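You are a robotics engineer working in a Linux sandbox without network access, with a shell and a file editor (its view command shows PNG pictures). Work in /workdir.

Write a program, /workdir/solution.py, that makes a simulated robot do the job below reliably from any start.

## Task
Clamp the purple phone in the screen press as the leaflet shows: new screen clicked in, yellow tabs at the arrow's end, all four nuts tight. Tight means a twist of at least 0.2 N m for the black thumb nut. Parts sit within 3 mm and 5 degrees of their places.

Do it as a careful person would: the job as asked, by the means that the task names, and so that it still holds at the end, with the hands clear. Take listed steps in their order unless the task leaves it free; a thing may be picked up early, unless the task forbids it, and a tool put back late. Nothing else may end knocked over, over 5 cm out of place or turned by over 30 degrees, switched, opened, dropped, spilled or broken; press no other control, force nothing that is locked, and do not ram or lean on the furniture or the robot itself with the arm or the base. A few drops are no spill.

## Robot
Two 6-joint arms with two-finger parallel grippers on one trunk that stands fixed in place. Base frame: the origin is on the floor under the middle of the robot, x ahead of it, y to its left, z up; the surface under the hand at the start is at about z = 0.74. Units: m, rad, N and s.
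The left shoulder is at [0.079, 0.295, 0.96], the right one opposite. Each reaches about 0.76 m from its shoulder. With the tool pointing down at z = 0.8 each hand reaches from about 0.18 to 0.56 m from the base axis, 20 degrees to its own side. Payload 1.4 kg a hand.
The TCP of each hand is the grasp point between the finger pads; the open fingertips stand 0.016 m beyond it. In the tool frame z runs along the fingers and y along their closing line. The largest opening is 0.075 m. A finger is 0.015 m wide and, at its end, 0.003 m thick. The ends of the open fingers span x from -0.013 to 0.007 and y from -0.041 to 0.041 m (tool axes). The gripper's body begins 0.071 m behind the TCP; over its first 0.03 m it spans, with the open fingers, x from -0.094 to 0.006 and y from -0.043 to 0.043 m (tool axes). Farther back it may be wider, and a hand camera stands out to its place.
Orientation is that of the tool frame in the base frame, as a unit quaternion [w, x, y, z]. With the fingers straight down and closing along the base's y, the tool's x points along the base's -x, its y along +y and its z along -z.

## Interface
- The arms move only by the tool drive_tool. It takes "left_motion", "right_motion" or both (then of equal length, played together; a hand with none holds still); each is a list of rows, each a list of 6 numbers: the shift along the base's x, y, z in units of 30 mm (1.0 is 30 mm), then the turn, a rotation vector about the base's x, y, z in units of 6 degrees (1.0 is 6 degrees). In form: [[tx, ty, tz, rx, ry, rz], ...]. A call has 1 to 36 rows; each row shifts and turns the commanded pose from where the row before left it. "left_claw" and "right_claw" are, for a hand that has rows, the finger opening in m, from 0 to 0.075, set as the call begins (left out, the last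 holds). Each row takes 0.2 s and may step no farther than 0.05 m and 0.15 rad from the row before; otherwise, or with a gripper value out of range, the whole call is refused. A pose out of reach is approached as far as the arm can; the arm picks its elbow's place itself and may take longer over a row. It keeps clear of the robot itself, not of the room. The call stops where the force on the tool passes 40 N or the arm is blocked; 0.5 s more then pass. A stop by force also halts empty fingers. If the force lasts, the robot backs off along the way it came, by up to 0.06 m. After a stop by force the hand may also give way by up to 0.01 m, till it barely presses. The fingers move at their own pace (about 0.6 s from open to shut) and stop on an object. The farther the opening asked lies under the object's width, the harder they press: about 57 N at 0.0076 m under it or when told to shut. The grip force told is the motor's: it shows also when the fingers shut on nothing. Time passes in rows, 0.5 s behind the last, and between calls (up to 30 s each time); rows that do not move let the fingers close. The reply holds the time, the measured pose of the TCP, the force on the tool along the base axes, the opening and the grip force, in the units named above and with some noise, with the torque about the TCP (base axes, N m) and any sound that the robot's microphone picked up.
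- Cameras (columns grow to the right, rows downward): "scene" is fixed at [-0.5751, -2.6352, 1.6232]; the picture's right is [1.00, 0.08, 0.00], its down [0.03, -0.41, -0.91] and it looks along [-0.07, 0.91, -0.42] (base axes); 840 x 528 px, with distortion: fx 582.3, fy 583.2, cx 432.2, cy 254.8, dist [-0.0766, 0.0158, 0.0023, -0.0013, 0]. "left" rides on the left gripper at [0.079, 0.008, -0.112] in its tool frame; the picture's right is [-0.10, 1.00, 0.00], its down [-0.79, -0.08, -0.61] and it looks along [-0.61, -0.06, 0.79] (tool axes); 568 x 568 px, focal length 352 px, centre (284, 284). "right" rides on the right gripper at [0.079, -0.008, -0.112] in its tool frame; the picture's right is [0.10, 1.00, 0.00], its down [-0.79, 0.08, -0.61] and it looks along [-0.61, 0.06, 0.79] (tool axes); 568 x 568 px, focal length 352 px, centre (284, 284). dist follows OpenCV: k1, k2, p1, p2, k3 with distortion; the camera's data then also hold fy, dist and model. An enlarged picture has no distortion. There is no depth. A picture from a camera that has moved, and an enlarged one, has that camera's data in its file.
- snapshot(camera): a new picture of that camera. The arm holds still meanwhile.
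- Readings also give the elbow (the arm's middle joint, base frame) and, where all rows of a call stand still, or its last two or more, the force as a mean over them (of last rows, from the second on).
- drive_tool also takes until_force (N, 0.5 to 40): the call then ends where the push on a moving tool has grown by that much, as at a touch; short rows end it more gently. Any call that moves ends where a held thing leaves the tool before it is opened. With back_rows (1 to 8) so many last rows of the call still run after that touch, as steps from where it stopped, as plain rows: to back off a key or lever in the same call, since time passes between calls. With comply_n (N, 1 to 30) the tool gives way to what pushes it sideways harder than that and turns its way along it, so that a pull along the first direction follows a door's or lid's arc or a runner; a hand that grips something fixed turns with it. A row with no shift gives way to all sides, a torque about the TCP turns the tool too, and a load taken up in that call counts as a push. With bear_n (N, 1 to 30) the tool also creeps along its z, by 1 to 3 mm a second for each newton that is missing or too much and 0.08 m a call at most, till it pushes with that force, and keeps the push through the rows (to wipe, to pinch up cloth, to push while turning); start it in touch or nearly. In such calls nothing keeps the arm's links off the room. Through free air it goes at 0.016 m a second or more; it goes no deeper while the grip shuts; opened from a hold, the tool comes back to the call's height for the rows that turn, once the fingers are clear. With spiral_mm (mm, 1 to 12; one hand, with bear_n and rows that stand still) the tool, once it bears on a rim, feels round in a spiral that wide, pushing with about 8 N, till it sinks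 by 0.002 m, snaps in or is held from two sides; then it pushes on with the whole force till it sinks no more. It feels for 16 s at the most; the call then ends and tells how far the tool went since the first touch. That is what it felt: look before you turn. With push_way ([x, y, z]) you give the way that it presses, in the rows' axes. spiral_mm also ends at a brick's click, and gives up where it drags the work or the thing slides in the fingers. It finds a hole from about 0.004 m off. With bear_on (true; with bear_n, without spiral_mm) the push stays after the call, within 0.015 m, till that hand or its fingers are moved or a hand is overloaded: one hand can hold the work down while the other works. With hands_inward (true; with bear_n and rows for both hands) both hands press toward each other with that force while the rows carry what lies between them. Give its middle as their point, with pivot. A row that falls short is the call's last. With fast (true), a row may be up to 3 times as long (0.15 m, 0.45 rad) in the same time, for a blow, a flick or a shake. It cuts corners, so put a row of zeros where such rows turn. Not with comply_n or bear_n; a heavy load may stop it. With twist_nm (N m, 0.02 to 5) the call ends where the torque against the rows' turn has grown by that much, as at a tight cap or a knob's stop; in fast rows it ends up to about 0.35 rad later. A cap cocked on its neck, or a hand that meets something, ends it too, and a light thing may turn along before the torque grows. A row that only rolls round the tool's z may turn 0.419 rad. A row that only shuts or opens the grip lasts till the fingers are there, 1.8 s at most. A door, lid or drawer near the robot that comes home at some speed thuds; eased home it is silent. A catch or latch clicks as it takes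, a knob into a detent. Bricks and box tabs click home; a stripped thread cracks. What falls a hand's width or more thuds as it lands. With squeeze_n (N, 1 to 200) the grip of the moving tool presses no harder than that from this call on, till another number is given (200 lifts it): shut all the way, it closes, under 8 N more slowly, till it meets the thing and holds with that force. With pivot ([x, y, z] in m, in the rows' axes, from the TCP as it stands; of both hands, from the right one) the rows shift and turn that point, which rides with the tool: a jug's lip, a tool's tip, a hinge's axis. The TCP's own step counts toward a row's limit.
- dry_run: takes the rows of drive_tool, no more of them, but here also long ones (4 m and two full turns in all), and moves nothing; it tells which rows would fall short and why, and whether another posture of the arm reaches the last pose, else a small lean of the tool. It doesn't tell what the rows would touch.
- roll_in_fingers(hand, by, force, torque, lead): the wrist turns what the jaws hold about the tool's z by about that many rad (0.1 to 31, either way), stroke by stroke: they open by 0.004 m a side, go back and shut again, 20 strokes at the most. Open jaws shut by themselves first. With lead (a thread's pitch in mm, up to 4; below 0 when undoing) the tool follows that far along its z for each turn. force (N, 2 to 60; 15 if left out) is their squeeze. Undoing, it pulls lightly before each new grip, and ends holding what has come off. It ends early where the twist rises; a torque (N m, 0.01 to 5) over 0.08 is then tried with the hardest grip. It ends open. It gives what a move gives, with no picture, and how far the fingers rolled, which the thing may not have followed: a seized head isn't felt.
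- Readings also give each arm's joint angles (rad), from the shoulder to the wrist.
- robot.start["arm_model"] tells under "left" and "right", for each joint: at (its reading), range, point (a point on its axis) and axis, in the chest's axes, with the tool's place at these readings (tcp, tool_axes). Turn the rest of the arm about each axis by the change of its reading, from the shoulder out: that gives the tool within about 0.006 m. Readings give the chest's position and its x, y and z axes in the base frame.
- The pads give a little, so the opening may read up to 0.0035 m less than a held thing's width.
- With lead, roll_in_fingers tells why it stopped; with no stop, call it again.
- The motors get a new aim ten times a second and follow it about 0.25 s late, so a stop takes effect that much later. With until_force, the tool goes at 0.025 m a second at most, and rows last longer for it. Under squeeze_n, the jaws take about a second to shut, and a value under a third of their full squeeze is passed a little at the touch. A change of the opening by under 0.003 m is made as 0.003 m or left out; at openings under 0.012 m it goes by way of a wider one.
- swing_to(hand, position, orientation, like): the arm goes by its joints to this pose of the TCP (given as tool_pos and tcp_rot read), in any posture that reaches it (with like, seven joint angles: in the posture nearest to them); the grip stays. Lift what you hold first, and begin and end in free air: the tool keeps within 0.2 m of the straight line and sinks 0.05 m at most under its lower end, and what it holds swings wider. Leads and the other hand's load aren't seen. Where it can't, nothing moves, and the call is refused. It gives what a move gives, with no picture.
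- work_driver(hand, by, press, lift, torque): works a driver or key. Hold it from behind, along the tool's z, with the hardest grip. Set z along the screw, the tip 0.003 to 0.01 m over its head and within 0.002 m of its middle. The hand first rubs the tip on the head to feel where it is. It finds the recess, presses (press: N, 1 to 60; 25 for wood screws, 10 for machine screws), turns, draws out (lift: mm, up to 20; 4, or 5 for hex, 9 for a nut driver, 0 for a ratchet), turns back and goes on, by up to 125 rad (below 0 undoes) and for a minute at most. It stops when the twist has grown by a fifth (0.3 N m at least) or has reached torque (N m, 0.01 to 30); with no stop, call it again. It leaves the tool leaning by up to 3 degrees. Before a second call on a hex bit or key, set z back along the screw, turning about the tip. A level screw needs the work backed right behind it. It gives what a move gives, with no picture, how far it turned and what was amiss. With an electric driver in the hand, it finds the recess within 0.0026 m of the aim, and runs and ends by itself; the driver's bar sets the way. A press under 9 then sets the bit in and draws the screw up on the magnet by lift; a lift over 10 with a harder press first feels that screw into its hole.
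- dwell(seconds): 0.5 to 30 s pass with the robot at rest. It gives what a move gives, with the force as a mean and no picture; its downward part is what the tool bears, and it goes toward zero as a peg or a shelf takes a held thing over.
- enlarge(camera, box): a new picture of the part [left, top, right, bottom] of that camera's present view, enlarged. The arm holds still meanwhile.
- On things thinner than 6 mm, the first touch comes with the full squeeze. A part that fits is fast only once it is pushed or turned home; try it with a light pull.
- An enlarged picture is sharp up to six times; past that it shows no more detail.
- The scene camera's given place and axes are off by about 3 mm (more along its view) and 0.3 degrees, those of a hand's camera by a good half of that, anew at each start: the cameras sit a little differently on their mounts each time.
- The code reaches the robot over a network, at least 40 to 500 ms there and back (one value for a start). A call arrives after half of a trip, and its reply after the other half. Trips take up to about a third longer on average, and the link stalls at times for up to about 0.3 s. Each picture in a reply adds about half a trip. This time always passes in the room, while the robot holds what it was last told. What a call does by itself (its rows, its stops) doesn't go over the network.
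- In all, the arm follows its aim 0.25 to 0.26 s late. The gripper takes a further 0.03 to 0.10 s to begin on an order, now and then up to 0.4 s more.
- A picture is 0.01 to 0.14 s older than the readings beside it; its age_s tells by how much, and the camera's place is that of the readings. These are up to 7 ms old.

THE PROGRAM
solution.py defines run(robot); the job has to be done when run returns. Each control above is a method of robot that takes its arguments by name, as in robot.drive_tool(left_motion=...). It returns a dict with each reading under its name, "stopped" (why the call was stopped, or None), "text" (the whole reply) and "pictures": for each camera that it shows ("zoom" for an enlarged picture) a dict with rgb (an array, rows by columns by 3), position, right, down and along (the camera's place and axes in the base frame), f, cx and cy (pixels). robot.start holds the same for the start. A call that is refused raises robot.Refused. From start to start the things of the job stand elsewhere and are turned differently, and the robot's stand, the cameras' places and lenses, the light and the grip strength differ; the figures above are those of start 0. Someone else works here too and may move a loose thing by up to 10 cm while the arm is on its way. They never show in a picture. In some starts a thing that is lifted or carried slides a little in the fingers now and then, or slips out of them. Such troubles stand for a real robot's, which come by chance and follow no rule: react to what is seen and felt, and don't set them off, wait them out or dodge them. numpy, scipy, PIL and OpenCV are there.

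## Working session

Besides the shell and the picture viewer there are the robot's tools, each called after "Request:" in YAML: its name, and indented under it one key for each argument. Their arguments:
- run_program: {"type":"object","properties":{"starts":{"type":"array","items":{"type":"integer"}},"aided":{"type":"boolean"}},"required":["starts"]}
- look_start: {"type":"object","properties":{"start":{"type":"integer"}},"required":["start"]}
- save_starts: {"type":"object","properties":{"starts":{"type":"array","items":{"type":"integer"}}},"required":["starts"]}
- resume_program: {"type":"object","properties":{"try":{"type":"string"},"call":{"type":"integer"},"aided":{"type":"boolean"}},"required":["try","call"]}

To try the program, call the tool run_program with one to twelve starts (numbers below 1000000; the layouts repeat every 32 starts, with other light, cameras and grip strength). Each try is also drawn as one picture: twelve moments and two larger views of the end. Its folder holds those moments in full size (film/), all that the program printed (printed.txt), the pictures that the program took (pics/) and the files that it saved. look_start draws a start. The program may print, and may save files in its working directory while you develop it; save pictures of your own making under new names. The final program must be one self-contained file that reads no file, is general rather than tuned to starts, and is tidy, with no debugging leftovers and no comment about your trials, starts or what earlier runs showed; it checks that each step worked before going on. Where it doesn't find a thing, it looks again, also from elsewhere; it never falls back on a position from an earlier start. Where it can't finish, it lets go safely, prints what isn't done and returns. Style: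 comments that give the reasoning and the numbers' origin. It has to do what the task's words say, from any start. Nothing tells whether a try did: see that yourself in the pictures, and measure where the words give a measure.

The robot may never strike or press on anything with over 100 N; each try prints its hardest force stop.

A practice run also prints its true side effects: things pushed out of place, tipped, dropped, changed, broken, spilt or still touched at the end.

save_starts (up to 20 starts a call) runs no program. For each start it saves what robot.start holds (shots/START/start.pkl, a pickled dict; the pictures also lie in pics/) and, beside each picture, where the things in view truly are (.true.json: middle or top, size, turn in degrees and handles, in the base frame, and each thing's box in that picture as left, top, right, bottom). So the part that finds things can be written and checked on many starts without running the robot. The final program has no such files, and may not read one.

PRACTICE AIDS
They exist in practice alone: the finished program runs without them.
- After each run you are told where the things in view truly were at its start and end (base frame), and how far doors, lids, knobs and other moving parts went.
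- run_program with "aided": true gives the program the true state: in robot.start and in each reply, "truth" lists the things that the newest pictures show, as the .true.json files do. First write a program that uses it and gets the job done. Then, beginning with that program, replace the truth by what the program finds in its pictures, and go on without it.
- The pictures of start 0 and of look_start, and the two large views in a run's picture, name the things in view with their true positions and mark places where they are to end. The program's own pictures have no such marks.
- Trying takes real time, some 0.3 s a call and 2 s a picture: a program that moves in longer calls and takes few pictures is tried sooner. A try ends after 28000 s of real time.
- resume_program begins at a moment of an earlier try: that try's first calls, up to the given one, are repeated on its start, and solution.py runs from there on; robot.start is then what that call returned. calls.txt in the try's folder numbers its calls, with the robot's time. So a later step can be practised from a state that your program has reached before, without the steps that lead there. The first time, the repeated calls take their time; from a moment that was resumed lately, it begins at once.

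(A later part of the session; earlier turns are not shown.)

```bash
cd /workdir/dev && cat src/30_vision.py src/40_arm.py
```

```text
# ---------------------------------------------------------------- fitting shapes to a picture

def nominal_mount(hand):
    """The hand camera in the tool frame (x right, y down, z along its view), from the robot's data."""
    s = SIDE[hand]
    mount = shift(0.079, 0.0078 * s, -0.1123)
    mount[:3, :3] = Rotation.from_matrix([[-0.0973 * s, -0.7870, -0.6092],
                                          [0.9953, -0.0769 * s, -0.0595 * s],
                                          [0.0, -0.6120, 0.7908]]).as_matrix()
    return mount


def soft(x):
    return 0.5 + 0.5 * np.tanh(x)


def membership(rgb, colour):
    """How far (0 to 1) white-balanced pixels have the colour; ratios, so that shade doesn't count."""
    r, g, b = rgb[..., 0], rgb[..., 1], rgb[..., 2]
    level = np.maximum(np.maximum(r, g), b) + 12
    if colour == "blue":
        return soft(((b - np.maximum(r, 0.5 * (r + g))) / level - 0.25) / 0.15) * soft((b - g) / level / 0.1 + 0.5)
    if colour == "red":
        return soft(((r - np.maximum(g, b)) / level - 0.25) / 0.15)
    if colour == "yellow":
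        return soft(((np.minimum(r, g) - b) / level - 0.27) / 0.12)
    if colour == "unpurple":
        return -membership(rgb, "purple")
    if colour == "purple":
        return soft(((np.minimum(r, b) - g) / level - 0.06) / 0.06)
    green = soft(((g - 0.5 * (r + b)) / level - 0.09) / 0.06) * soft((g - r) / level / 0.05 - 1)
    if colour == "green":
        return green
    if colour == "grey":
        return 1 - green
    if colour == "steel":
        return np.log(rgb.min(-1) + 8) / 1.5
    brightness = np.log(rgb.mean(-1) + 8) / 1.5
    if colour == "silver":
        # The plate is a few per cent bluer than the white rests.
        return brightness + 4 * np.clip((b - g) / level, -0.1, 0.07)
    return -brightness


class Body:
    """A shape at a pose."""

    def __init__(self, kind, pose, pieces=None):
        self.kind, self.pose = kind, pose
        self.pieces = pieces or SHAPES[kind]
        self.support = 0.0   # share of the visible outline that the last fit found
        self.samples = 0
        self.ends_known = kind not in TWO_WAY
        self.on = None       # the body that it is seated on

    @property
    def merit(self):
        """Above zero where the last fit found the body: half of its outline, and enough of that."""
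        return self.support - 0.5 if self.samples >= 12 else -1.0


class View:
    """One hand-camera picture, with the tool pose it is believed to be taken from."""

    def __init__(self, picture, tool, mount, fingers, gain=(1.0, 1.0, 1.0)):
        self.rgb = picture["rgb"].astype(np.float32) * np.float32(gain)
        self.f = picture["f"]
        self.centre = np.array([picture["cx"], picture["cy"]]) - 0.5
        self.size = np.array(self.rgb.shape[1::-1])
        self.tool, self.mount, self.fingers = tool, mount, fingers[:-1]

    @property
    def camera(self):
        return self.tool @ self.mount

    def project(self, points):
        local = apply(inv(self.camera), points)
        return self.centre + self.f * local[..., :2] / np.maximum(local[..., 2:], 0.005)

    def rays(self, pixels):
        local = np.concatenate([(pixels - self.centre) / self.f, np.ones_like(pixels[..., :1])], -1)
        return local @ self.camera[:3, :3].T

    def on_level(self, pixels, z):
        rays, eye = self.rays(np.asarray(pixels, float)), self.camera[:3, 3]
        return eye + rays * ((z - eye[2]) / np.minimum(rays[..., 2:], -1e-3))

    def sees(self, pixels, border=0):
        return np.all((pixels >= border) & (pixels < self.size - 1 - border), axis=-1)

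    def silhouette(self, pieces, pose):
        mask = np.zeros(self.rgb.shape[:2], np.uint8)
        for piece in pieces:
            if not piece.mark:
                hull = cv2.convexHull(np.clip(self.project(apply(pose, piece.points)), -9e3, 9e3).astype(np.float32))
                cv2.fillConvexPoly(mask, (hull * 8).astype(np.int32), 1, shift=3)
        return mask


def ray_entry(planes, eye, rays, margin=0.0):
    """Where (in units of the rays) they enter a convex solid, or infinity where they miss it."""
    along = rays @ planes[:, :3].T
    along = np.where(np.abs(along) < 1e-12, 1e-12, along)
    t = -(planes[:, :3] @ eye + planes[:, 3] - margin) / along
    enter, leave = np.where(along < 0, t, -9e9).max(1), np.where(along > 0, t, 9e9).min(1)
    return np.where((enter < leave) & (leave > 0), enter, np.inf)


def outline(view, body, scene, spacing=5.0):
    """Points (body frame) on the body's visible outlines, their outward picture normals and pieces."""
    eye = view.camera[:3, 3]
    points, normals, owners = [], [], []
    for index, piece in enumerate(body.pieces):
        world = apply(body.pose, piece.points)
        if piece.colour is None or apply(inv(view.camera), world)[:, 2].min() < 0.02:
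            continue
        sight = eye - world[0]
        if piece.mark and piece.mark * sight @ body.pose[:3, 2] < 0.2 * norm(sight):
            continue
        pixels = view.project(world)
        order = cv2.convexHull(pixels.astype(np.float32), returnPoints=False)[:, 0]
        order = np.r_[order, order[0]]
        sides = np.diff(pixels[order], axis=0)
        lengths = np.maximum(np.hypot(*sides.T), 1e-6)
        ends = np.r_[0, np.cumsum(lengths)]
        at = np.arange(0.5, ends[-1] / spacing) * spacing
        side = np.clip(np.searchsorted(ends, at) - 1, 0, len(sides) - 1)
        part = ((at - ends[side]) / lengths[side])[:, None]
        points.append(piece.points[order[side]] * (1 - part) + piece.points[order[side + 1]] * part)
        normals.append(sides[side][:, ::-1] * [1, -1] / lengths[side, None])
        owners.append(np.full(len(at), index))
    if not points:
        return np.zeros((0, 3)), np.zeros((0, 2)), np.zeros(0, int)
    points, normals, owners = np.vstack(points), np.vstack(normals), np.concatenate(owners)
    world = apply(body.pose, points)
    pixels = view.project(world)
    keep = view.sees(pixels, 4)
    points, normals, owners, world, pixels = (a[keep] for a in (points, normals, owners, world, pixels))
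    colours = np.array([piece.colour or "" for piece in body.pieces])[owners]
    solid = np.array([not piece.mark for piece in body.pieces])[owners]
    beside = view.rays(pixels + 2 * normals)
    keep = np.ones(len(points), bool)
    others = [other for other in scene if other is not body]
    if body.kind != "fingers":
        others.append(Body("fingers", view.tool, view.fingers))
    for other in [body] + others:
        back = inv(other.pose)
        local_eye, sight, past = apply(back, eye), (world - eye) @ back[:3, :3].T, beside @ back[:3, :3].T
        # Things that are known less exactly than the body's own pieces hide a little more.
        margin = 0.0 if other is body else 0.8 * MM
        for index, piece in enumerate(other.pieces):
            if piece.mark or not may_overlap(view, other, piece, pixels):
                continue
            foreign = ~((other is body) & (owners == index))
            keep &= ~(foreign & (ray_entry(piece.planes, local_eye, sight, margin) < 0.995))
            alike = foreign & solid & (colours == piece.colour)
            if alike.any():
                keep &= ~(alike & np.isfinite(ray_entry(piece.planes, local_eye, past, margin)))
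    return points[keep], normals[keep], owners[keep]


def may_overlap(view, body, piece, pixels):
    if not len(pixels):
        return False
    corners = view.project(apply(body.pose, piece.points))
    return np.all(corners.min(0) < pixels.max(0) + 20) and np.all(corners.max(0) > pixels.min(0) - 20)


def find_edges(view, pixels, normals, colours, reach):
    """For each outline point, the offset (px) to the edge where its colour ends, and the edge's strength."""
    steps = np.arange(-reach - 4, reach + 4.1, 0.5)
    profile = 0
    for aside in (-1.2, 0, 1.2):
        grid = (pixels + aside * normals[:, ::-1] * [1, -1])[:, None] + steps[:, None] * normals[:, None]
        profile = profile + cv2.remap(view.rgb, grid.astype(np.float32), None, cv2.INTER_LINEAR,
                                      borderMode=cv2.BORDER_REPLICATE) / 3
    inside = np.zeros(profile.shape[:2])
    for colour in set(colours):
        inside[colours == colour] = membership(profile[colours == colour], colour)
    drop = -gaussian_filter1d(inside, 1.6, axis=1, order=1, mode="nearest") * 5
    score = drop * (1 - 0.5 * (steps / reach) ** 2) * (np.abs(steps) <= reach)
    best = np.clip(score.argmax(1), 8, len(steps) - 9)
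    rows = np.arange(len(best))[:, None]
    # Ratios shift an edge towards its darker side; the plain colour step close by has no such bias.
    near = best[:, None] + np.arange(-3, 4)
    change = profile[rows[:, 0], best + 4] - profile[rows[:, 0], best - 4]
    slope = np.einsum("nkc,nc->nk", gaussian_filter1d(profile, 1.4, axis=1, order=1)[rows, near], change)
    peak = np.clip(slope.argmax(1), 1, 5)
    left, mid, right = (slope[rows[:, 0], peak + k] for k in (-1, 0, 1))
    fine = np.clip(0.5 * (left - right) / np.minimum(left - 2 * mid + right, -1e-6), -1, 1)
    return steps[best] + 0.5 * (peak - 3 + fine), drop[rows[:, 0], best]


def measure(view, body, scene, reach):
    points, normals, owners = outline(view, body, scene)
    if len(points) < 6:
        return None
    pixels = view.project(apply(body.pose, points))
    offsets, strength = find_edges(view, pixels, normals, np.array([body.pieces[i].colour for i in owners]), reach)
    return points, normals, pixels + offsets[:, None] * normals, np.clip((strength - 0.03) / 0.08, 0, 1), owners


def residuals(view, body, found):
    """Distances (px) of the outline from the found edges, and how they change with each point's place."""
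    points, normals, targets = found[:3]
    world = apply(body.pose, points)
    local = apply(inv(view.camera), world)
    gradient = np.c_[normals, -(normals * local[:, :2]).sum(1) / local[:, 2]] * view.f / local[:, 2:]
    return ((view.project(world) - targets) * normals).sum(1), gradient @ view.camera[:3, :3].T, world


def spread(*sigmas):
    return np.diag(np.concatenate(sigmas) ** 2)


def fit(view, bodies, covariance, scene=(), reaches=(10, 5, 2.5), guesses=None):
    """Move the bodies and the tool till the outlines lie on the picture's edges.

    covariance is the prior for their steps (the tool's last); the posterior is returned.
    guesses gives some bodies a pose to start the search from."""
    scene = list(bodies) + [other for other in scene if other not in bodies]
    prior, size = np.linalg.inv(covariance), len(covariance)
    first = [body.pose for body in bodies] + [view.tool]
    for body in bodies:
        body.pose = (guesses or {}).get(body, body.pose)
    for reach in reaches:
        found = [measure(view, body, scene, reach) for body in bodies]
        for scale in (0.6 * reach, 0.4 * reach, 0.3 * reach, 0.25 * reach):
            now = [body.pose for body in bodies] + [view.tool]
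            matrix = prior.copy()
            vector = -prior @ np.concatenate([between(a, b) for a, b in zip(first, now)])
            for k, (body, edges) in enumerate(zip(bodies, found)):
                if edges is None:
                    continue
                error, gradient, world = residuals(view, body, edges)
                jacobian = np.zeros((len(error), size))
                jacobian[:, 6 * k:6 * k + 6] = np.c_[gradient, np.cross(world - body.pose[:3, 3], gradient)]
                jacobian[:, -6:] = -np.c_[gradient, np.cross(world - view.tool[:3, 3], gradient)]
                # Neighbouring points share their errors, so each counts as if it were good to 1 px only.
                weight = edges[3] / (1 + (error / scale) ** 2) ** 2 / max(1.0, scale)
                matrix += jacobian.T @ (weight[:, None] * jacobian)
                vector -= jacobian.T @ (weight * error)
            step = np.linalg.solve(matrix, vector).reshape(-1, 6)
            for body, change in zip(bodies, step):
                body.pose = moved(body.pose, change)
            view.tool = moved(view.tool, step[-1])
    for body, edges in zip(bodies, found):
        body.samples, body.support = 0, 0.0
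        if edges is not None:
            close = np.abs(residuals(view, body, edges)[0]) < max(1.0, view.f / 700)
            body.samples, body.support = len(close), float(np.mean(close * edges[3]))
    return np.linalg.inv(matrix)


# ---------------------------------------------------------------- the arms

class Trouble(Exception):
    """A step did not work."""


class Lost(Trouble):
    """A thing is not where the map has it."""

    def __init__(self, body):
        super().__init__(f"lost sight of the {body.kind}")
        self.body = body


class Ears:
    """The robot, listened to at every call: the screen snaps as it goes home and pops if it comes out."""

    def __init__(self, robot):
        self.robot, self.start, self.clicked = robot, robot.start, False

    def __getattr__(self, control):
        def call(**arguments):
            try:
                reply = getattr(self.robot, control)(**arguments)
            except self.robot.Refused as refusal:
                raise Trouble(f"{control} was refused: {refusal}") from refusal
            for sound in re.findall("snap|pop", " ".join(re.findall("heard:.*", reply["text"]))):
                self.clicked = sound == "snap"
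            return reply
        return call


# What parts the true tool pose from the read one, as one sigma each: joint offsets, bending per N m
# at three joints, the stand's place; then what changes with every move: joint play and a remainder.
ERROR_SIGMA = np.r_[np.array([1, 1.5, 1.5, 3, 3, 3]) * DEG, np.full(3, 0.1 * DEG), np.full(3, 2 * MM),
                    np.full(6, 0.12 * DEG), np.full(3, 0.3 * MM)]
PASSING = slice(12, 21)
OPEN = 0.075
PAD_GIVE = 0.4 * MM   # a held thing is about this much wider than the opening reads
TOUCH = 8.0           # N; after a shake, friction alone shows as up to 4 N upward
# Joint friction holds the arm up to 0.25 degrees (wrist: 0.4) off its aim; a fading shake frees it.
SHAKE = np.array([0.3, 0.3, -0.3, 0.85, 0.85, 1.0]) * DEG


class Arm:
    """One arm. Poses given to its moves are true ones; the error model turns them into aims."""

    def __init__(self, robot, hand, world):
        self.robot, self.hand, self.world = robot, hand, world
        self.reply = robot.start
        self.aim = self.reading
        self.errors = np.zeros(len(ERROR_SIGMA))
        self.mount = nominal_mount(hand)
        self.calibrated = False
        self.gain = np.ones(3)
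        self.held = None      # the body in the fingers
        self.in_hand = None   # its pose in the tool frame
        self.hold_seen = False
        self.hold_width = 0.0
        world.enter(self, ERROR_SIGMA)

    @property
    def reading(self):
        w, x, y, z = self.reply[self.hand + "_tcp_rot"]
        pose = shift(*self.reply[self.hand + "_tool_pos"])
        pose[:3, :3] = Rotation.from_quat([x, y, z, w]).as_matrix()
        return pose

    @property
    def width(self):
        return self.reply[self.hand + "_grip_width"]

    @property
    def tool(self):
        return self.truly(self.reading)

    def bending(self, q, errors):
        bend = errors[:6] + errors[12:18]
        bend[1:4] += errors[6:9] * gravity_torques(self.hand, q)
        return bend

    def truly(self, reading, errors=None):
        errors = self.errors if errors is None else errors
        q = inverse(self.hand, reading)
        return (shift(*(errors[9:12] + errors[18:])) @ forward(self.hand, q + self.bending(q, errors))
                @ inv(forward(self.hand, q)) @ reading)

    def joints_for(self, pose):
        q = inverse(self.hand, shift(*-(self.errors[9:12] + self.errors[18:])) @ pose)
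        return q - self.bending(q, self.errors)

    def aim_for(self, pose):
        """The reading that goes with a true pose; beyond reach, with the nearest pose on the stretched arm."""
        q = self.joints_for(pose)
        return forward(self.hand, q + max(0.0, STRETCHED + 0.1 - q[2]) * np.array([0, -0.49, 1, -0.51, 0, 0]))

    def room_at(self, pose):
        return room(self.joints_for(pose))

    def sensitivity(self):
        """How the true tool pose changes with each error."""
        reading = self.reading
        tool = self.truly(reading)
        return np.array([between(tool, self.truly(reading, self.errors + 1e-5 * unit)) / 1e-5
                         for unit in np.eye(len(self.errors))]).T

    def drive(self, aims, opening=None, **options):
        """Send the aim through these read poses; false if the robot stopped or fell short."""
        rows, last = [], self.aim
        for aim in aims:
            step = between(last, aim)
            count = int(max(norm(step[:3]) / 0.045, norm(step[3:]) / 0.14)) + 1
            rows += [[float(v) for v in np.r_[step[:3] / 0.03, step[3:] / (6 * DEG)] / count]] * count
            last = aim
        if opening is not None:
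            options[self.hand + "_claw"] = float(np.clip(opening, 0, OPEN))
        start, complete = self.aim, True
        for first in range(0, len(rows), 36):
            self.reply = self.robot.drive_tool(**{self.hand + "_motion": rows[first:first + 36]}, **options)
            if self.reply["stopped"] or "short by" in self.reply["text"]:
                complete = False
                break
        # After a stop the robot has put its aim to where the tool is.
        self.aim = last if complete else self.reading
        self.world.forget(self, 0.0 if max(norm(between(start, aim)) for aim in aims) > 0.05 else 0.7)
        if self.held:
            self.held.pose = self.tool @ self.in_hand
            if self.width < self.hold_width - 0.005 or "left the tool" in (self.reply["stopped"] or ""):
                body, self.held = self.held, None
                raise Lost(body)
        return complete

    def line(self, pose, pace=0.02):
        """Aims along the straight line to a true pose, one for each pace (m) or 0.1 rad."""
        start = self.truly(self.aim)
        step = between(start, pose)
        count = int(max(norm(step[:3]) / pace, norm(step[3:]) / 0.1)) + 1
        return [self.aim_for(moved(start, step * k / count)) for k in range(1, count + 1)]

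    def shaken(self, aims, strength=1.5):
        """The aims with a fading shake on them, which ends at the last one."""
        aims = aims + aims[-1:] * max(5, 10 - len(aims))
        fade = np.minimum(1, np.arange(len(aims), 0, -1) / 10) * (-1) ** np.arange(len(aims))
        return [forward(self.hand, inverse(self.hand, aim) + SHAKE * strength * k)
                for aim, k in zip(aims, fade)] + aims[-1:]

    def glide(self, pose, pace=0.02, opening=None):
        return self.drive(self.line(pose, pace), opening)

    def settle(self, pose, within=0.7 * MM, tries=3):
        """Bring the tool to a pose in free air, taking out friction and the sag under a load.
        False if something holds it up."""
        for _ in range(tries):
            self.drive(self.shaken(self.line(pose, 0.01)))
            error = between(self.aim, self.reading)
            if self.reply["stopped"] or self.reply[self.hand + "_force"][2] > TOUCH:
                return False
            if norm(error[:3]) + 0.03 * norm(error[3:]) < within:
                break
            self.aim = moved(self.aim, 0.6 * error)
        return True

    def within_reach(self, pose):
        """The pose, leaned outward about the TCP as far as it takes to reach it."""
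        outward = pose[:3, 3] - swivel_axis(self.hand)
        axis = np.cross(outward, UP) / norm(outward[:2])
        tried = [moved(pose, np.r_[0, 0, 0, axis * angle * DEG]) for angle in range(0, 30, 2)]
        return next((lean for lean in tried if self.room_at(lean) > 0.02), max(tried, key=self.room_at))

    def require(self, complete):
        """A move through free air may fall short a little, but nothing should stop it."""
        if not complete and self.reply["stopped"]:
            raise Trouble(f"the {self.hand} arm was stopped: {self.reply['stopped']}")

    def grip(self, opening, force=None, rows=2):
        self.drive([self.aim] * rows, opening, **({} if force is None else {"squeeze_n": force}))

    def view_of(self, picture, wide=True):
        if wide:
            self.gain = white_balance(picture["rgb"], self.gain)
        fingers = hand_shape(round(self.width + (PAD_GIVE if self.held else 0), 4))
        return View(picture, self.tool, self.mount, fingers, self.gain)

    def look(self, at=None, radius=None):
        """A picture; enlarged to the ball round a point, if one is given."""
        if at is None:
            return self.view_of(self.robot.snapshot(camera=self.hand)["pictures"][self.hand])
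        wide = self.robot.start["pictures"][self.hand]
        size = wide["rgb"].shape[0]
        local = apply(inv(self.tool @ self.mount), at)
        half = int(np.clip(wide["f"] * radius / local[2], size / 10, size / 2))
        u, v = np.clip([wide["cx"], wide["cy"]] + wide["f"] * local[:2] / local[2], half, size - half).astype(int)
        box = [int(u - half), int(v - half), int(u + half), int(v + half)]
        return self.view_of(self.robot.enlarge(camera=self.hand, box=box)["pictures"]["zoom"], wide=False)
```

```bash
cd /workdir/dev && cat src/50_world.py src/55_find.py src/57_map.py
```

```text
# ---------------------------------------------------------------- the map

FIXED = np.full(6, 1e-6)


def lever(rider, body):
    """The matrix that takes a small step of the body to that of a thing fixed on it."""
    matrix = np.eye(6)
    matrix[:3, 3:] = np.cross(rider.pose[:3, 3] - body.pose[:3, 3], np.eye(3))
    return matrix


class World:
    """The bodies and both arms' errors, estimated together (a Kalman filter): the same level things,
    seen from many postures, tell how far each arm truly is from its readings."""

    def __init__(self):
        self.bodies = []
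        self.slots = {}
        self.covariance = np.zeros((0, 0))

    def enter(self, thing, sigma, on=None):
        """Take a thing in, or forget what was known of it beyond sigma. On another body, it rides with that."""
        if thing not in self.slots:
            self.slots[thing] = np.arange(len(sigma)) + len(self.covariance)
            self.covariance = np.pad(self.covariance, (0, len(sigma)))
        slot = self.slots[thing]
        link = np.zeros((len(slot), len(self.covariance)))
        if on:
            link[:, self.slots[on]] = lever(thing, on)
        self.covariance[slot, :] = link @ self.covariance
        self.covariance[:, slot] = self.covariance @ link.T
        self.covariance[slot, slot] += np.square(sigma)
        if isinstance(thing, Body):
            thing.on = on
            self.bodies += [thing] * (thing not in self.bodies)

    def blur(self, body, sigma):
        """The body, and what rides on it, may have moved by about sigma."""
        link = np.zeros((len(self.covariance), 6))
        for other in [body] + self.riders(body):
            link[self.slots[other]] = lever(other, body) * sigma
        self.covariance += link @ link.T

    def riders(self, body):
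        return [other for other in self.bodies if other.on is body]

    def forget(self, arm, kept):
        """A move has shaken the joints' play anew."""
        slot = self.slots[arm][PASSING]
        arm.errors[PASSING] *= kept
        self.covariance[slot, :] *= kept
        self.covariance[:, slot] *= kept
        self.covariance[slot, slot] += (1 - kept ** 2) * ERROR_SIGMA[PASSING] ** 2

    def of_kind(self, kind):
        return [body for body in self.bodies if body.kind == kind]

    def selection(self, arm, bodies):
        """The matrix that takes the filter's state to steps of the bodies and of the tool."""
        matrix = np.zeros((6 * len(bodies) + 6, len(self.covariance)))
        for k, body in enumerate(bodies):
            matrix[6 * k + np.arange(6), self.slots[body]] = 1
        matrix[-6:, self.slots[arm]] = arm.sensitivity()
        return matrix

    def tool_covariance(self, arm):
        matrix = self.selection(arm, [])
        return matrix @ self.covariance @ matrix.T

    def observe(self, arm, view, bodies, reaches=(10, 5, 2.5), guesses=None):
        """Fit the bodies to a picture just taken and learn from those that are really there."""
        while bodies:
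            view.tool = arm.tool
            before = [body.pose for body in bodies] + [view.tool]
            matrix = self.selection(arm, bodies)
            prior = matrix @ self.covariance @ matrix.T + 1e-11 * np.eye(len(matrix))
            posterior = fit(view, bodies, prior, self.bodies, reaches, guesses)
            step = np.concatenate([between(a, b) for a, b in zip(before, [body.pose for body in bodies] + [view.tool])])
            for body, pose in zip(bodies, before):
                body.pose = pose
            worst = min(bodies, key=lambda body: body.merit)
            if worst.merit < 0:
                bodies = [body for body in bodies if body is not worst]
                continue
            gain = np.linalg.solve(prior, matrix @ self.covariance).T
            self.covariance = self.covariance - gain @ (prior - posterior) @ gain.T
            self.covariance = (self.covariance + self.covariance.T) / 2
            change = gain @ step
            for thing, slot in self.slots.items():
                if isinstance(thing, Arm):
                    thing.errors += change[slot]
                else:
                    thing.pose = moved(thing.pose, change[slot])
            break
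        view.tool = arm.tool
        if arm.held:
            arm.held.pose = view.tool @ arm.in_hand
        return bodies


# ---------------------------------------------------------------- finding things anywhere in a picture

MAT = np.array([112.0, 157.0, 140.0])   # the green mat's colour where the rests come out neutral
REST_TOP, RAIL_TOP = 5.0, 12.0
# For each kind: the colour of its patch, and the height (mm) at which it lies at first.
LOOKS = {"base": ("red", 0), "phone": ("purple", RAIL_TOP), "screen": ("dark", RAIL_TOP), "pad": ("yellow", RAIL_TOP),
         "bar": ("red", RAIL_TOP), "stop": ("blue", 0), "plate": ("silver", RAIL_TOP)}


def white_balance(rgb, last):
    mat = membership(rgb.astype(np.float32), "green") > 0.7
    return MAT / np.median(rgb[mat], axis=0) if mat.sum() > 8000 else last


def work_area(view):
    """Pixels that show the table within the arms' reach and are clear of the hand."""
    grid = np.stack(np.meshgrid(*map(np.arange, view.size)), -1)
    ground = view.on_level(grid, TABLE)
    hand = cv2.dilate(view.silhouette(view.fingers, view.tool), np.ones((3, 3)), iterations=int(view.f / 90))
    return (ground[..., 0] > 0.13) & (ground[..., 0] < 0.76) & (np.abs(ground[..., 1]) < 0.72) & (hand == 0)


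def patches(view, colour, area, thinnest=1):
    """The filled patches of a colour, as masks, without spurs thinner than so many pixels."""
    smooth = cv2.GaussianBlur(view.rgb, (0, 0), 1.2 if colour == "silver" else 0.7)
    top, tint = smooth.max(-1), (smooth[..., 2] - smooth[..., 1]) / (smooth.max(-1) + 12)
    if colour == "silver":
        masks = [(tint > least) & (tint < 0.15) & (top > 150) for least in (0.005, 0.02, 0.035)]
    elif colour == "dark":
        # Shadows are nearly as dark, so several limits are tried.
        masks = [(top < most) & (top - smooth.min(-1) < 30) for most in (32, 42, 56, 75, 105)]
    else:
        masks = [membership(smooth, colour) > 0.5]
    for mask in masks:
        mask = cv2.morphologyEx((mask & area).astype(np.uint8), cv2.MORPH_CLOSE, np.ones((3, 3)),
                                iterations=3 if colour in ("purple", "red") else 1)
        mask = cv2.morphologyEx(mask, cv2.MORPH_OPEN, np.ones((thinnest, thinnest)))
        for contour in cv2.findContours(mask, cv2.RETR_EXTERNAL, cv2.CHAIN_APPROX_SIMPLE)[0]:
            if colour != "blue":
                contour = cv2.convexHull(contour)
            if cv2.contourArea(contour) > 120:
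                patch = cv2.drawContours(np.zeros_like(mask), [contour], -1, 1, -1)
                # Only the phone is a ring of its colour; inside it are a dark and a pale part.
                if colour == "purple" or mask[patch > 0].mean() > 0.75:
                    yield patch


def middle(mask):
    moments = cv2.moments(mask, True)
    return np.array([moments["m10"], moments["m01"]]) / max(moments["m00"], 1)


def lay_on(view, patch, pieces, pose):
    """Slide a pose along the table till its silhouette lies on the patch; gives their overlap too."""
    z = apply(pose, pieces[0].points)[:, 2].mean()
    aim = view.on_level(middle(patch), z)
    pose = shift(*(aim - apply(pose, pieces[0].points).mean(0))) @ pose
    mask = view.silhouette(pieces, pose)
    if mask.any():
        pose = shift(*(aim - view.on_level(middle(mask), z))) @ pose
        mask = view.silhouette(pieces, pose)
    return cv2.countNonZero(mask & patch) / cv2.countNonZero(mask | patch), pose


def yellow_end(view, body):
    """How yellow the place of the body's tab or arrow is, less the place it would have if turned round."""
    mark = next(piece for piece in body.pieces if piece.mark and piece.colour == "yellow")
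    inner = mark.points.mean(0) + 0.4 * (mark.points - mark.points.mean(0))
    shades = []
    for pose in (body.pose, body.pose @ rot_z(np.pi)):
        pixels = view.project(apply(pose, inner))
        u, v = np.rint(pixels[view.sees(pixels)]).astype(int).T
        shades.append(membership(view.rgb[v, u], "yellow").sum() / len(inner))
    return shades[0] - shades[1]


def detect(view, kind, tool_covariance, area, astray=False):
    """Bodies of a kind that the picture shows, placed as seen from the tool's believed pose.
    One that has gone astray may lean, and lie anywhere from the mat up to the top of the stack."""
    colour = LOOKS[kind][0]
    levels = TABLE + np.array([0, 12, 25, 40, 55] if astray else [LOOKS[kind][1]]) * MM
    doubt = np.r_[0.02, 0.02, 0.008 if astray else 0.001, np.array([8, 8, 15] if astray else [0.3, 0.3, 15]) * DEG]
    pieces = SHAPES[kind][:3 if kind == "stop" else 1]
    length = np.ptp(pieces[0].points, axis=0).max()
    tool, found = view.tool, []
    if kind in ("screen", "plate"):
        # The open phone is dark inside and has a pale frame.
        for patch in patches(view, "purple", area):
            area = area & (patch == 0) if patch.sum() > 1500 else area
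    for patch in patches(view, colour, area):
        rim = view.on_level(cv2.findContours(patch, cv2.RETR_EXTERNAL, cv2.CHAIN_APPROX_SIMPLE)[0][0][:, 0],
                            levels[0] + 0.01)
        _, sides, angle = cv2.minAreaRect((rim[:, :2] / MM).astype(np.float32))
        if not 0.75 < max(sides) * MM / length < 1.6:
            continue
        along = (angle + 90 * (sides[1] > sides[0])) * DEG
        turns = np.arange(0, 360, 10) if kind == "stop" else (-8, -4, 0, 4, 8)
        tried = sorted((lay_on(view, patch, pieces, flat(0, 0, z, along + turn * DEG))
                        for turn, z in product(turns, levels)), key=lambda item: -item[0])
        # A stop seen from its back looks much like one turned round, so both ways are fitted.
        tried = tried[:1] + [item for item in tried if item[1][:3, 0] @ tried[0][1][:3, 0] < -0.8][:1]
        fitted = []
        for overlap, pose in tried:
            if overlap > 0.62:
                body = Body(kind, pose)
                covariance = spread(doubt, np.zeros(6))
                covariance[6:, 6:] = tool_covariance + 1e-10 * np.eye(6)
                fit(view, [body], covariance, reaches=(12, 8, 5, 3, 2.5)[not astray:])
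                body.pose, view.tool = tool @ inv(view.tool) @ body.pose, tool
                fitted.append(body)
        body = max(fitted, key=lambda body: body.merit, default=None)
        if body is None or body.merit < 0.1 or any(norm((body.pose - old.pose)[:2, 3]) < 0.015 for old in found):
            continue
        shape = view.silhouette(pieces, body.pose)
        if area[shape > 0].mean() < 0.85 or not view.sees(view.project(apply(body.pose, pieces[0].points)), -8).all():
            continue
        if kind in ("base", "phone", "screen"):
            vote = yellow_end(view, body)
            body.ends_known = abs(vote) > 0.4
            body.pose = body.pose @ rot_z(np.pi * (vote < 0))
        found.append(body)
    return found


def dark_spots(view):
    """Dark patches of a nut's size (17 by 26 to 29 by 31 mm across the line of sight), with their places."""
    eye, found = view.camera[:3, 3], []
    thinnest = int(view.f * 0.002 / (eye[2] - TABLE)) * 2 + 1
    for patch in patches(view, "dark", work_area(view), thinnest):
        place = view.on_level(middle(patch), TABLE + 0.01)
        rays = view.rays(cv2.findContours(patch, cv2.RETR_EXTERNAL, cv2.CHAIN_APPROX_SIMPLE)[0][0][:, 0])
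        rim = rays / np.linalg.norm(rays, axis=1, keepdims=True) * norm(place - eye)
        across = np.linalg.svd([place - eye])[2][1:]
        sides = cv2.minAreaRect((rim @ across.T / MM).astype(np.float32))[1]
        fresh = all(cv2.countNonZero(patch ^ old) > 0.1 * cv2.countNonZero(old) for old in found)
        if min(sides) > 13 and 22 < max(sides) < 38 and fresh:
            found.append(patch)
            yield place, patch


def nut_poses(ground):
    """The ways a nut can lie: upright, upside down, on its rim, and leaning on collar and rim or on an edge."""
    ways = [(0, 0), (180, 0)] + list(product((25, 45, 68, 90), range(0, 360, 20)))
    for tilt, heading in ways:
        pose = rot_z(heading * DEG) @ rot_y(tilt * DEG)
        low = min(apply(pose, piece.points)[:, 2].min() for piece in SHAPES["nut"])
        yield raised(pose, ground - low)


def fit_nut(view, patch, scene):
    """The nut that explains a dark patch best; upright unless another way fits clearly better.
    It lies on the mat or on a rest, and its apparent size tells which."""
    laid = [lay_on(view, patch, SHAPES["nut"][:2], pose) for pose in nut_poses(TABLE + REST_TOP / 2 * MM)]
    tool, fitted = view.tool, []
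    for index, (_, pose) in enumerate(laid[:2] + sorted(laid[2:], key=lambda item: -item[0])[:4]):
        nut = Body("nut", pose)
        sigma = np.array([5, 5, 2.5]) * MM, np.array([1, 1, 0.1] if index < 2 else [12, 12, 12]) * DEG
        fit(view, [nut], spread(*sigma, FIXED), scene, np.array([5, 3, 2]) * view.f / 500)
        view.tool = tool
        if index >= 2 and tilt_of(nut.pose) < 12 * DEG:
            continue
        fitted.append((nut.merit + (0.08 if index == 0 else 0), nut))
    return max(fitted, key=lambda item: item[0])[1]


# A thing that lies level on a known surface: its place and turn are open, the rest is all but known.
LYING = np.r_[0.05, 0.05, 0.3 * MM, np.array([0.15, 0.15, 20]) * DEG]
ASTRAY = np.r_[0.05, 0.05, 0.01, np.array([8, 8, 20]) * DEG]
SINGLE = ("base", "phone", "screen", "pad")
# Sightings nearer than this (m) are of the same thing; the bars lie only 55 mm apart.
SAME = {"bar": 0.027, "stop": 0.04}


def levelled(pose, height):
    return flat(pose[0, 3], pose[1, 3], TABLE + height * MM, yaw_of(pose))


def turned_like(seen, pose):
    """Where a picture doesn't tell the two ends apart, they are taken to lie as in pose."""
    return seen.pose @ rot_z(np.pi * (not seen.ends_known and seen.pose[:3, 0] @ pose[:3, 0] < 0))


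def register(world, arm, view, kinds, astray=False):
    """Put what a survey picture shows of these kinds on the map, or improve what is on it."""
    view.tool = arm.tool
    area, guesses = work_area(view), {}
    for kind in kinds:
        for seen in detect(view, kind, world.tool_covariance(arm), area, astray):
            known = [body for body in world.of_kind(kind) if norm((body.pose - seen.pose)[:2, 3]) < SAME.get(kind, 0.06)
                     and turned_like(seen, body.pose)[:3, 0] @ body.pose[:3, 0] > 0.9]
            if not known and (seen.ends_known or kind in TWO_WAY):
                known = [Body(kind, seen.pose if astray else levelled(seen.pose, LOOKS[kind][1]))]
                world.enter(known[0], ASTRAY if astray else LYING)
            if known and not known[0].on:
                guesses[known[0]] = turned_like(seen, known[0].pose)
    return world.observe(arm, view, list(guesses), (4, 3, 2.5), guesses)


def register_nuts(world, view):
    """Put the dark spots that could be nuts on the map; how each one lies is seen later, from close by."""
    seen, seated = [], np.zeros(view.rgb.shape[:2], np.uint8)
    for body in world.bodies:
        if body.on and body.kind in ("nut", "screen", "phone"):
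            seated |= view.silhouette(body.pieces, body.pose)
    for place, patch in dark_spots(view):
        if seated[patch > 0].mean() > 0.5:
            continue
        known = [body for body in world.of_kind("nut") if norm(body.pose[:2, 3] - place[:2]) < 0.02 and not body.on]
        nut = known[0] if known else Body("nut", flat(*place[:2], TABLE, 0))
        others = [solid for body in world.bodies if body.kind != "nut" for solid in solids(body.pieces, body.pose)]
        if nut in seen or gap(solids(nut.pieces, raised(nut.pose, 0.005)), others, 0.001) < -0.006:
            continue
        if not known:
            world.enter(nut, LYING)
        nut.support = fit_nut(view, patch, world.bodies).support
        seen.append(nut)
    return seen


def light_behind_fingers(view):
    """Whether the black fingertips stand out all round."""
    tips = view.silhouette(view.fingers[::4], view.tool)
    hand = cv2.dilate(view.silhouette(view.fingers, view.tool), np.ones((3, 3)), iterations=6)
    behind = cv2.dilate(tips, np.ones((3, 3)), iterations=25) > hand
    return np.mean(view.rgb[behind].mean(-1) < 105) < 0.02


def near_edge(view):
    """x of the table's near edge; where the mat fills the picture to its top, it is a little nearer still."""
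    rows, columns = np.nonzero((membership(view.rgb, "green") > 0.8) & (view.rgb[..., 1] > 110))
    x = np.percentile(view.on_level(np.c_[columns, rows], TABLE)[:, 0], 1)
    return x - (0.035 if np.mean(rows < 5) > 0.005 else 0.005)
```

```bash
cd /workdir/dev && cat src/60_plan.py
```

```text
# ---------------------------------------------------------------- choosing grips

# For each kind: the squeeze (N), the fingertips' height over its underside (mm), and the ways across it as
# (turn of the tool, width, x of the middle, farthest offset along it). The phone and the screen overhang
# what they lie on, so the tips may pass a little under them. Foam squashes, so the pad is held lightly.
GRIPS = {"stop": (30, 11.0, [(90, 21.4, -4.8, 10), (0, 68.0, -4.8, 0)]),
         "phone": (35, -0.5, [(0, 58.0, 0, 40)]),
         "screen": (15, -0.7, [(0, 54.1, 0, 40)]),
         "pad": (6, 0.5, [(0, 56.0, 0, 40)]),
         "plate": (50, 1.5, [(0, 57.0, 0, 40)]),
         "bar": (35, 1.5, [(0, 19.8, 0, 30)]),
         "nut": (25, 7.0, [])}
TIP_HALF_WIDTH = 5.0
ALIKE = np.repeat([0.03, 18 * DEG], 3)
LONGEST_STROKE = 200 * DEG
TAKE_SPARE, PUT_SPARE = 0.014, 0.007   # how much wider than a thing the jaws stand


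class Grasp:
    """A tool pose in a body's frame. Jaws that come down askew (approach) turn the thing as they shut."""

    def __init__(self, pose, width, cost, approach=None):
        self.pose, self.width, self.cost = pose, width, cost
        self.approach = pose if approach is None else approach
        self.before = round(min(OPEN, width + TAKE_SPARE), 4) if approach is None else OPEN
        self.after = round(min(OPEN, width + PUT_SPARE), 4)


@lru_cache(maxsize=None)
def side_grasps(kind):
    low, ways = GRIPS[kind][1:]
    found, body = [], solids(SHAPES[kind], np.eye(4))
    for (turn, width, centre, farthest), pitch, lean, skew in product(ways, range(-20, 51, 10), (0, -4, 4),
                                                                     (0, -10, 10, -20, 20)):
        height = low + TIP_HALF_WIDTH * abs(np.sin(pitch * DEG)) + width / 4 * abs(np.sin(lean * DEG))
        tool = pointing(0, pitch * DEG, lean * DEG) @ shift(z=-FINGERTIP * MM)
        askew = rot_z(skew * DEG) @ tool
        if skew and (kind == "stop" or gap(solids(hand_shape(OPEN), raised(askew, height * MM)), body, 0.01) < 0.002):
            continue
        for flip, offset in product((0, 180), [k for k in (0, -5, 5, -10, 10, -20, 20, -30, 30, -40, 40) if abs(k) <= farthest]):
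            place = shift(centre * MM) @ rot_z((turn + flip) * DEG) @ shift(offset * MM, 0, height * MM)
            cost = abs(pitch) / 15 + abs(offset) / 20 + abs(lean) + abs(skew) / 5 + 1.5 * (width > 65)
            found.append(Grasp(place @ tool, width * MM, cost, place @ askew if skew else None))
    return sorted(found, key=lambda grasp: grasp.cost)


def nut_grasp(turn, pitch, cost=0.0):
    """Across the nut's head, with the tips 5 to 7 mm past its middle. The pads' middle is 2 mm off the TCP."""
    middle, past = shift(z=(NUT_HEAD + NUT_TOP) / 2 * MM), GRIPS["nut"][1] - 2 * abs(np.sin(pitch))
    return Grasp(middle @ pointing(turn, pitch) @ shift(2 * MM, 0, (past - FINGERTIP) * MM), 0.025, cost)


def grasps(kind, pose):
    """The ways to hold a thing that lies at this pose, the plainest first."""
    if kind != "nut":
        return side_grasps(kind)
    # A leaning nut is held by the level line across its head.
    downhill = np.arctan2(-pose[2, 1], -pose[2, 0])
    leaning = 10 * DEG < tilt_of(pose) < 170 * DEG
    found = []
    for turn, pitch in product(downhill + np.array([0, np.pi]) if leaning else np.arange(0, 360, 15) * DEG,
                               np.arange(-180, 180, 5) * DEG):
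        slant = np.pi - tilt_of(pose @ pointing(turn, pitch))
        if slant < 50 * DEG:
            found.append(nut_grasp(turn, pitch, (abs(pitch) + slant) / (30 * DEG)))
    return sorted(found, key=lambda grasp: grasp.cost)


def headroom(arm, pose, lift):
    """Joint room at a pose and on the way straight up from it; the very top may be all but out of reach."""
    return min(arm.room_at(pose), arm.room_at(raised(pose, lift)) + 0.02)


def clearance(pose, opening, obstacles, enough=0.006):
    """Room round the hand. It is lifted by 4 mm, so that what the tips stand just above doesn't count."""
    hand = solids(hand_shape(opening), raised(pose, 0.004))
    return min(gap(hand, obstacles, enough), min(solid[2][2] for solid in hand[6::-1] + hand[-2:]) - TABLE)


def strain(arm, pose, opening, lift, obstacles):
    """What it costs to have the hand at this pose; infinite where it can't be there."""
    joints = headroom(arm, pose, lift)
    if joints < 0.025:
        return np.inf
    space = clearance(pose, opening, obstacles)
    if space < 0.002:
        return np.inf
    return max(0.0, 0.12 - joints) * 15 + max(0.0, 0.005 - space) / MM * 0.6


class FreeSpace:
    """Where the mat has been seen bare, on a 5 mm grid."""

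    XS, YS = np.arange(0.15, 0.6, 0.005), np.arange(-0.35, 0.55, 0.005)

    def __init__(self):
        self.points = np.stack(np.meshgrid(self.XS, self.YS, [TABLE], indexing="ij"), -1)[:, :, 0]
        self.bare = np.zeros(self.points.shape[:2], bool)

    def add(self, view):
        pixels = view.project(self.points)
        shown = view.sees(pixels)
        u, v = np.rint(pixels[shown]).astype(int).T
        self.bare[shown] |= membership(view.rgb[v, u], "green") > 0.5

    def distances(self, bodies):
        """For each cell, how far it is from anything but bare mat."""
        free = cv2.morphologyEx(self.bare.astype(np.uint8), cv2.MORPH_CLOSE, np.ones((2, 2)))
        for body in bodies:
            for corners, *_ in solids(body.pieces, body.pose):
                cells = (corners[:, 1::-1] - [self.YS[0], self.XS[0]]) / 0.005
                cv2.fillConvexPoly(free, cv2.convexHull(np.rint(cells).astype(np.int32)), 0)
        return cv2.distanceTransform(np.pad(free, 1), cv2.DIST_L2, 5)[1:-1, 1:-1] * 0.005

    def spots(self, kind, bodies, attitude=np.eye(4)):
        """(cost, pose) for places on the bare mat where a thing of this kind could lie so, the best first."""
        distances = self.distances(bodies)
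        corners = apply(attitude, np.vstack([piece.points for piece in SHAPES[kind]]))
        rim = corners[ConvexHull(corners[:, :2]).vertices]
        rim = np.vstack([rim + (np.roll(rim, 1, 0) - rim) * part for part in (0, 0.25, 0.5, 0.75)])
        footprint = np.unique(np.vstack([rim * part for part in (0, 0.33, 0.66, 1)]).round(3), axis=0)
        places = self.points[8:72:3, 36:150:3].reshape(-1, 3)
        found = []
        for yaw in np.arange(0, 360, 15) * DEG:
            cells = (places[:, None, :2] + apply(rot_z(yaw), footprint)[:, :2] - [self.XS[0], self.YS[0]]) / 0.005
            cells = np.clip(np.rint(cells).astype(int), 0, np.array(distances.shape) - 1)
            space = distances[cells[..., 0], cells[..., 1]].min(1)
            # Room round the thing counts most, then a place that both arms reach with ease.
            costs = np.maximum(0.0, 0.04 - space) * 60 + np.hypot(places[:, 0] - 0.34, places[:, 1] - 0.08) * 4
            found += [(costs[k], flat(*places[k, :2], TABLE - corners[:, 2].min(), yaw) @ attitude)
                      for k in np.flatnonzero(space > 0.012)]
        return sorted(found, key=lambda spot: spot[0])[:1500]


class Way:
    """One carry as planned: by which arm, with which grasp and to which of the targets."""

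    def __init__(self, cost=np.inf, arm=None, grasp=None, index=None, target=None):
        self.cost, self.arm, self.grasp, self.index, self.target = cost, arm, grasp, index, target


class Planner:
    """Plans carries of one kind of thing among given obstacles. Targets are (cost, pose), cheapest first.
    Tool poses like those that have failed cost extra."""

    def __init__(self, arms, kind, obstacles, failed=()):
        self.arms, self.kind, self.obstacles, self.failed, self.known = arms, kind, obstacles, failed, {}

    def strain(self, arm, pose, opening, lift):
        key = (arm.hand, opening, lift, np.rint(pose * 2e3).astype(int).tobytes())
            alike = sum(norm(between(pose, other) / ALIKE) < 1 for other in self.failed)
            self.known[key] = strain(arm, pose, opening, lift, self.obstacles) + 1.5 * alike

    def taking(self, arm, grasp, pose):
        return grasp.cost + self.strain(arm, pose @ grasp.approach, grasp.before, 0.015)

    def direct(self, start, targets, lift, limit=np.inf):
        best = Way(limit)
        for grasp, arm in product(grasps(self.kind, start), self.arms if targets else []):
            if grasp.cost + targets[0][0] >= best.cost:
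                break
            taking = self.taking(arm, grasp, start)
            for index, (cost, target) in enumerate(targets):
                if taking + cost >= best.cost:
                    break
                cost += taking + self.strain(arm, target @ grasp.pose, grasp.after, lift)
                if cost < best.cost:
                    best = Way(cost, arm, grasp, index, target)
        return best

    def endings(self, start, targets, lift, count=6):
        """The cheapest few (cost, arm, grasp) that serve at a target."""
        found = []
        for grasp, arm in product(grasps(self.kind, start), self.arms):
            if len(found) == count and grasp.cost >= found[-1][0]:
                break
            cost = min(cost + self.strain(arm, target @ grasp.pose, grasp.after, lift) for cost, target in targets)
            if np.isfinite(cost) and grasp.approach is grasp.pose:
                found = sorted(found + [(cost + grasp.cost, arm, grasp)], key=lambda item: item[0])[:count]
        return found

    def relayed(self, start, spots, targets, lift, limit=np.inf):
        """The first of two carries: to a spot from which the thing can be brought to a target."""
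        endings, priced = self.endings(spots[0][1], targets, lift) if spots else [], []
        for cost, spot in spots if endings else []:
            cost += min(ending - grasp.cost + self.taking(arm, grasp, spot) for ending, arm, grasp in endings)
            if cost < limit:
                priced.append((cost, spot))
            if len(priced) == 250:
                break
        return self.direct(start, sorted(priced, key=lambda spot: spot[0]), 0.015, limit)


class Stroke:
    """How a hand works a nut: with this grasp it turns from the yaw first down to last (nut's frame)."""

    def __init__(self, arm, grasp, first, last):
        self.arm, self.grasp, self.first, self.last = arm, grasp, first, last


def best_stroke(arms, seat, obstacles):
    """The longest stroke round a stud. Far ones are reached only with the hand pitched, which shortens it."""
    best, best_worth, step = None, 0.0, 5 * DEG
    for pitch, arm in product((0, 10, -10, 20, -20, 30, 35, 40, 45, 50), arms):
        grasp = nut_grasp(0.0, pitch * DEG)
        if LONGEST_STROKE - abs(pitch) * DEG <= best_worth:
            break
        # Counted from the yaw at which the roll joint is farthest out of its range.
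        yaws = np.arctan2(*(swivel_axis(arm.hand) - seat[:3, 3])[1::-1]) - yaw_of(seat) + np.arange(72) * step
        poses = [seat @ rot_z(yaw) @ grasp.pose for yaw in yaws]
        free = [headroom(arm, pose, 0.018) > 0.05 and clearance(pose, grasp.before, obstacles) > 0.005
                for pose in poses]
        edges = np.flatnonzero(np.diff(np.r_[0, free, 0])).reshape(-1, 2)
        for low, high in yaws[edges - [0, 1]]:
            length = min(high - low, LONGEST_STROKE)
            if length - abs(pitch) * DEG * min(1, length / np.pi) > best_worth:
                best_worth = length - abs(pitch) * DEG * min(1, length / np.pi)
                best = Stroke(arm, grasp, (high + low + length) / 2, (high + low - length) / 2)
    return best
```

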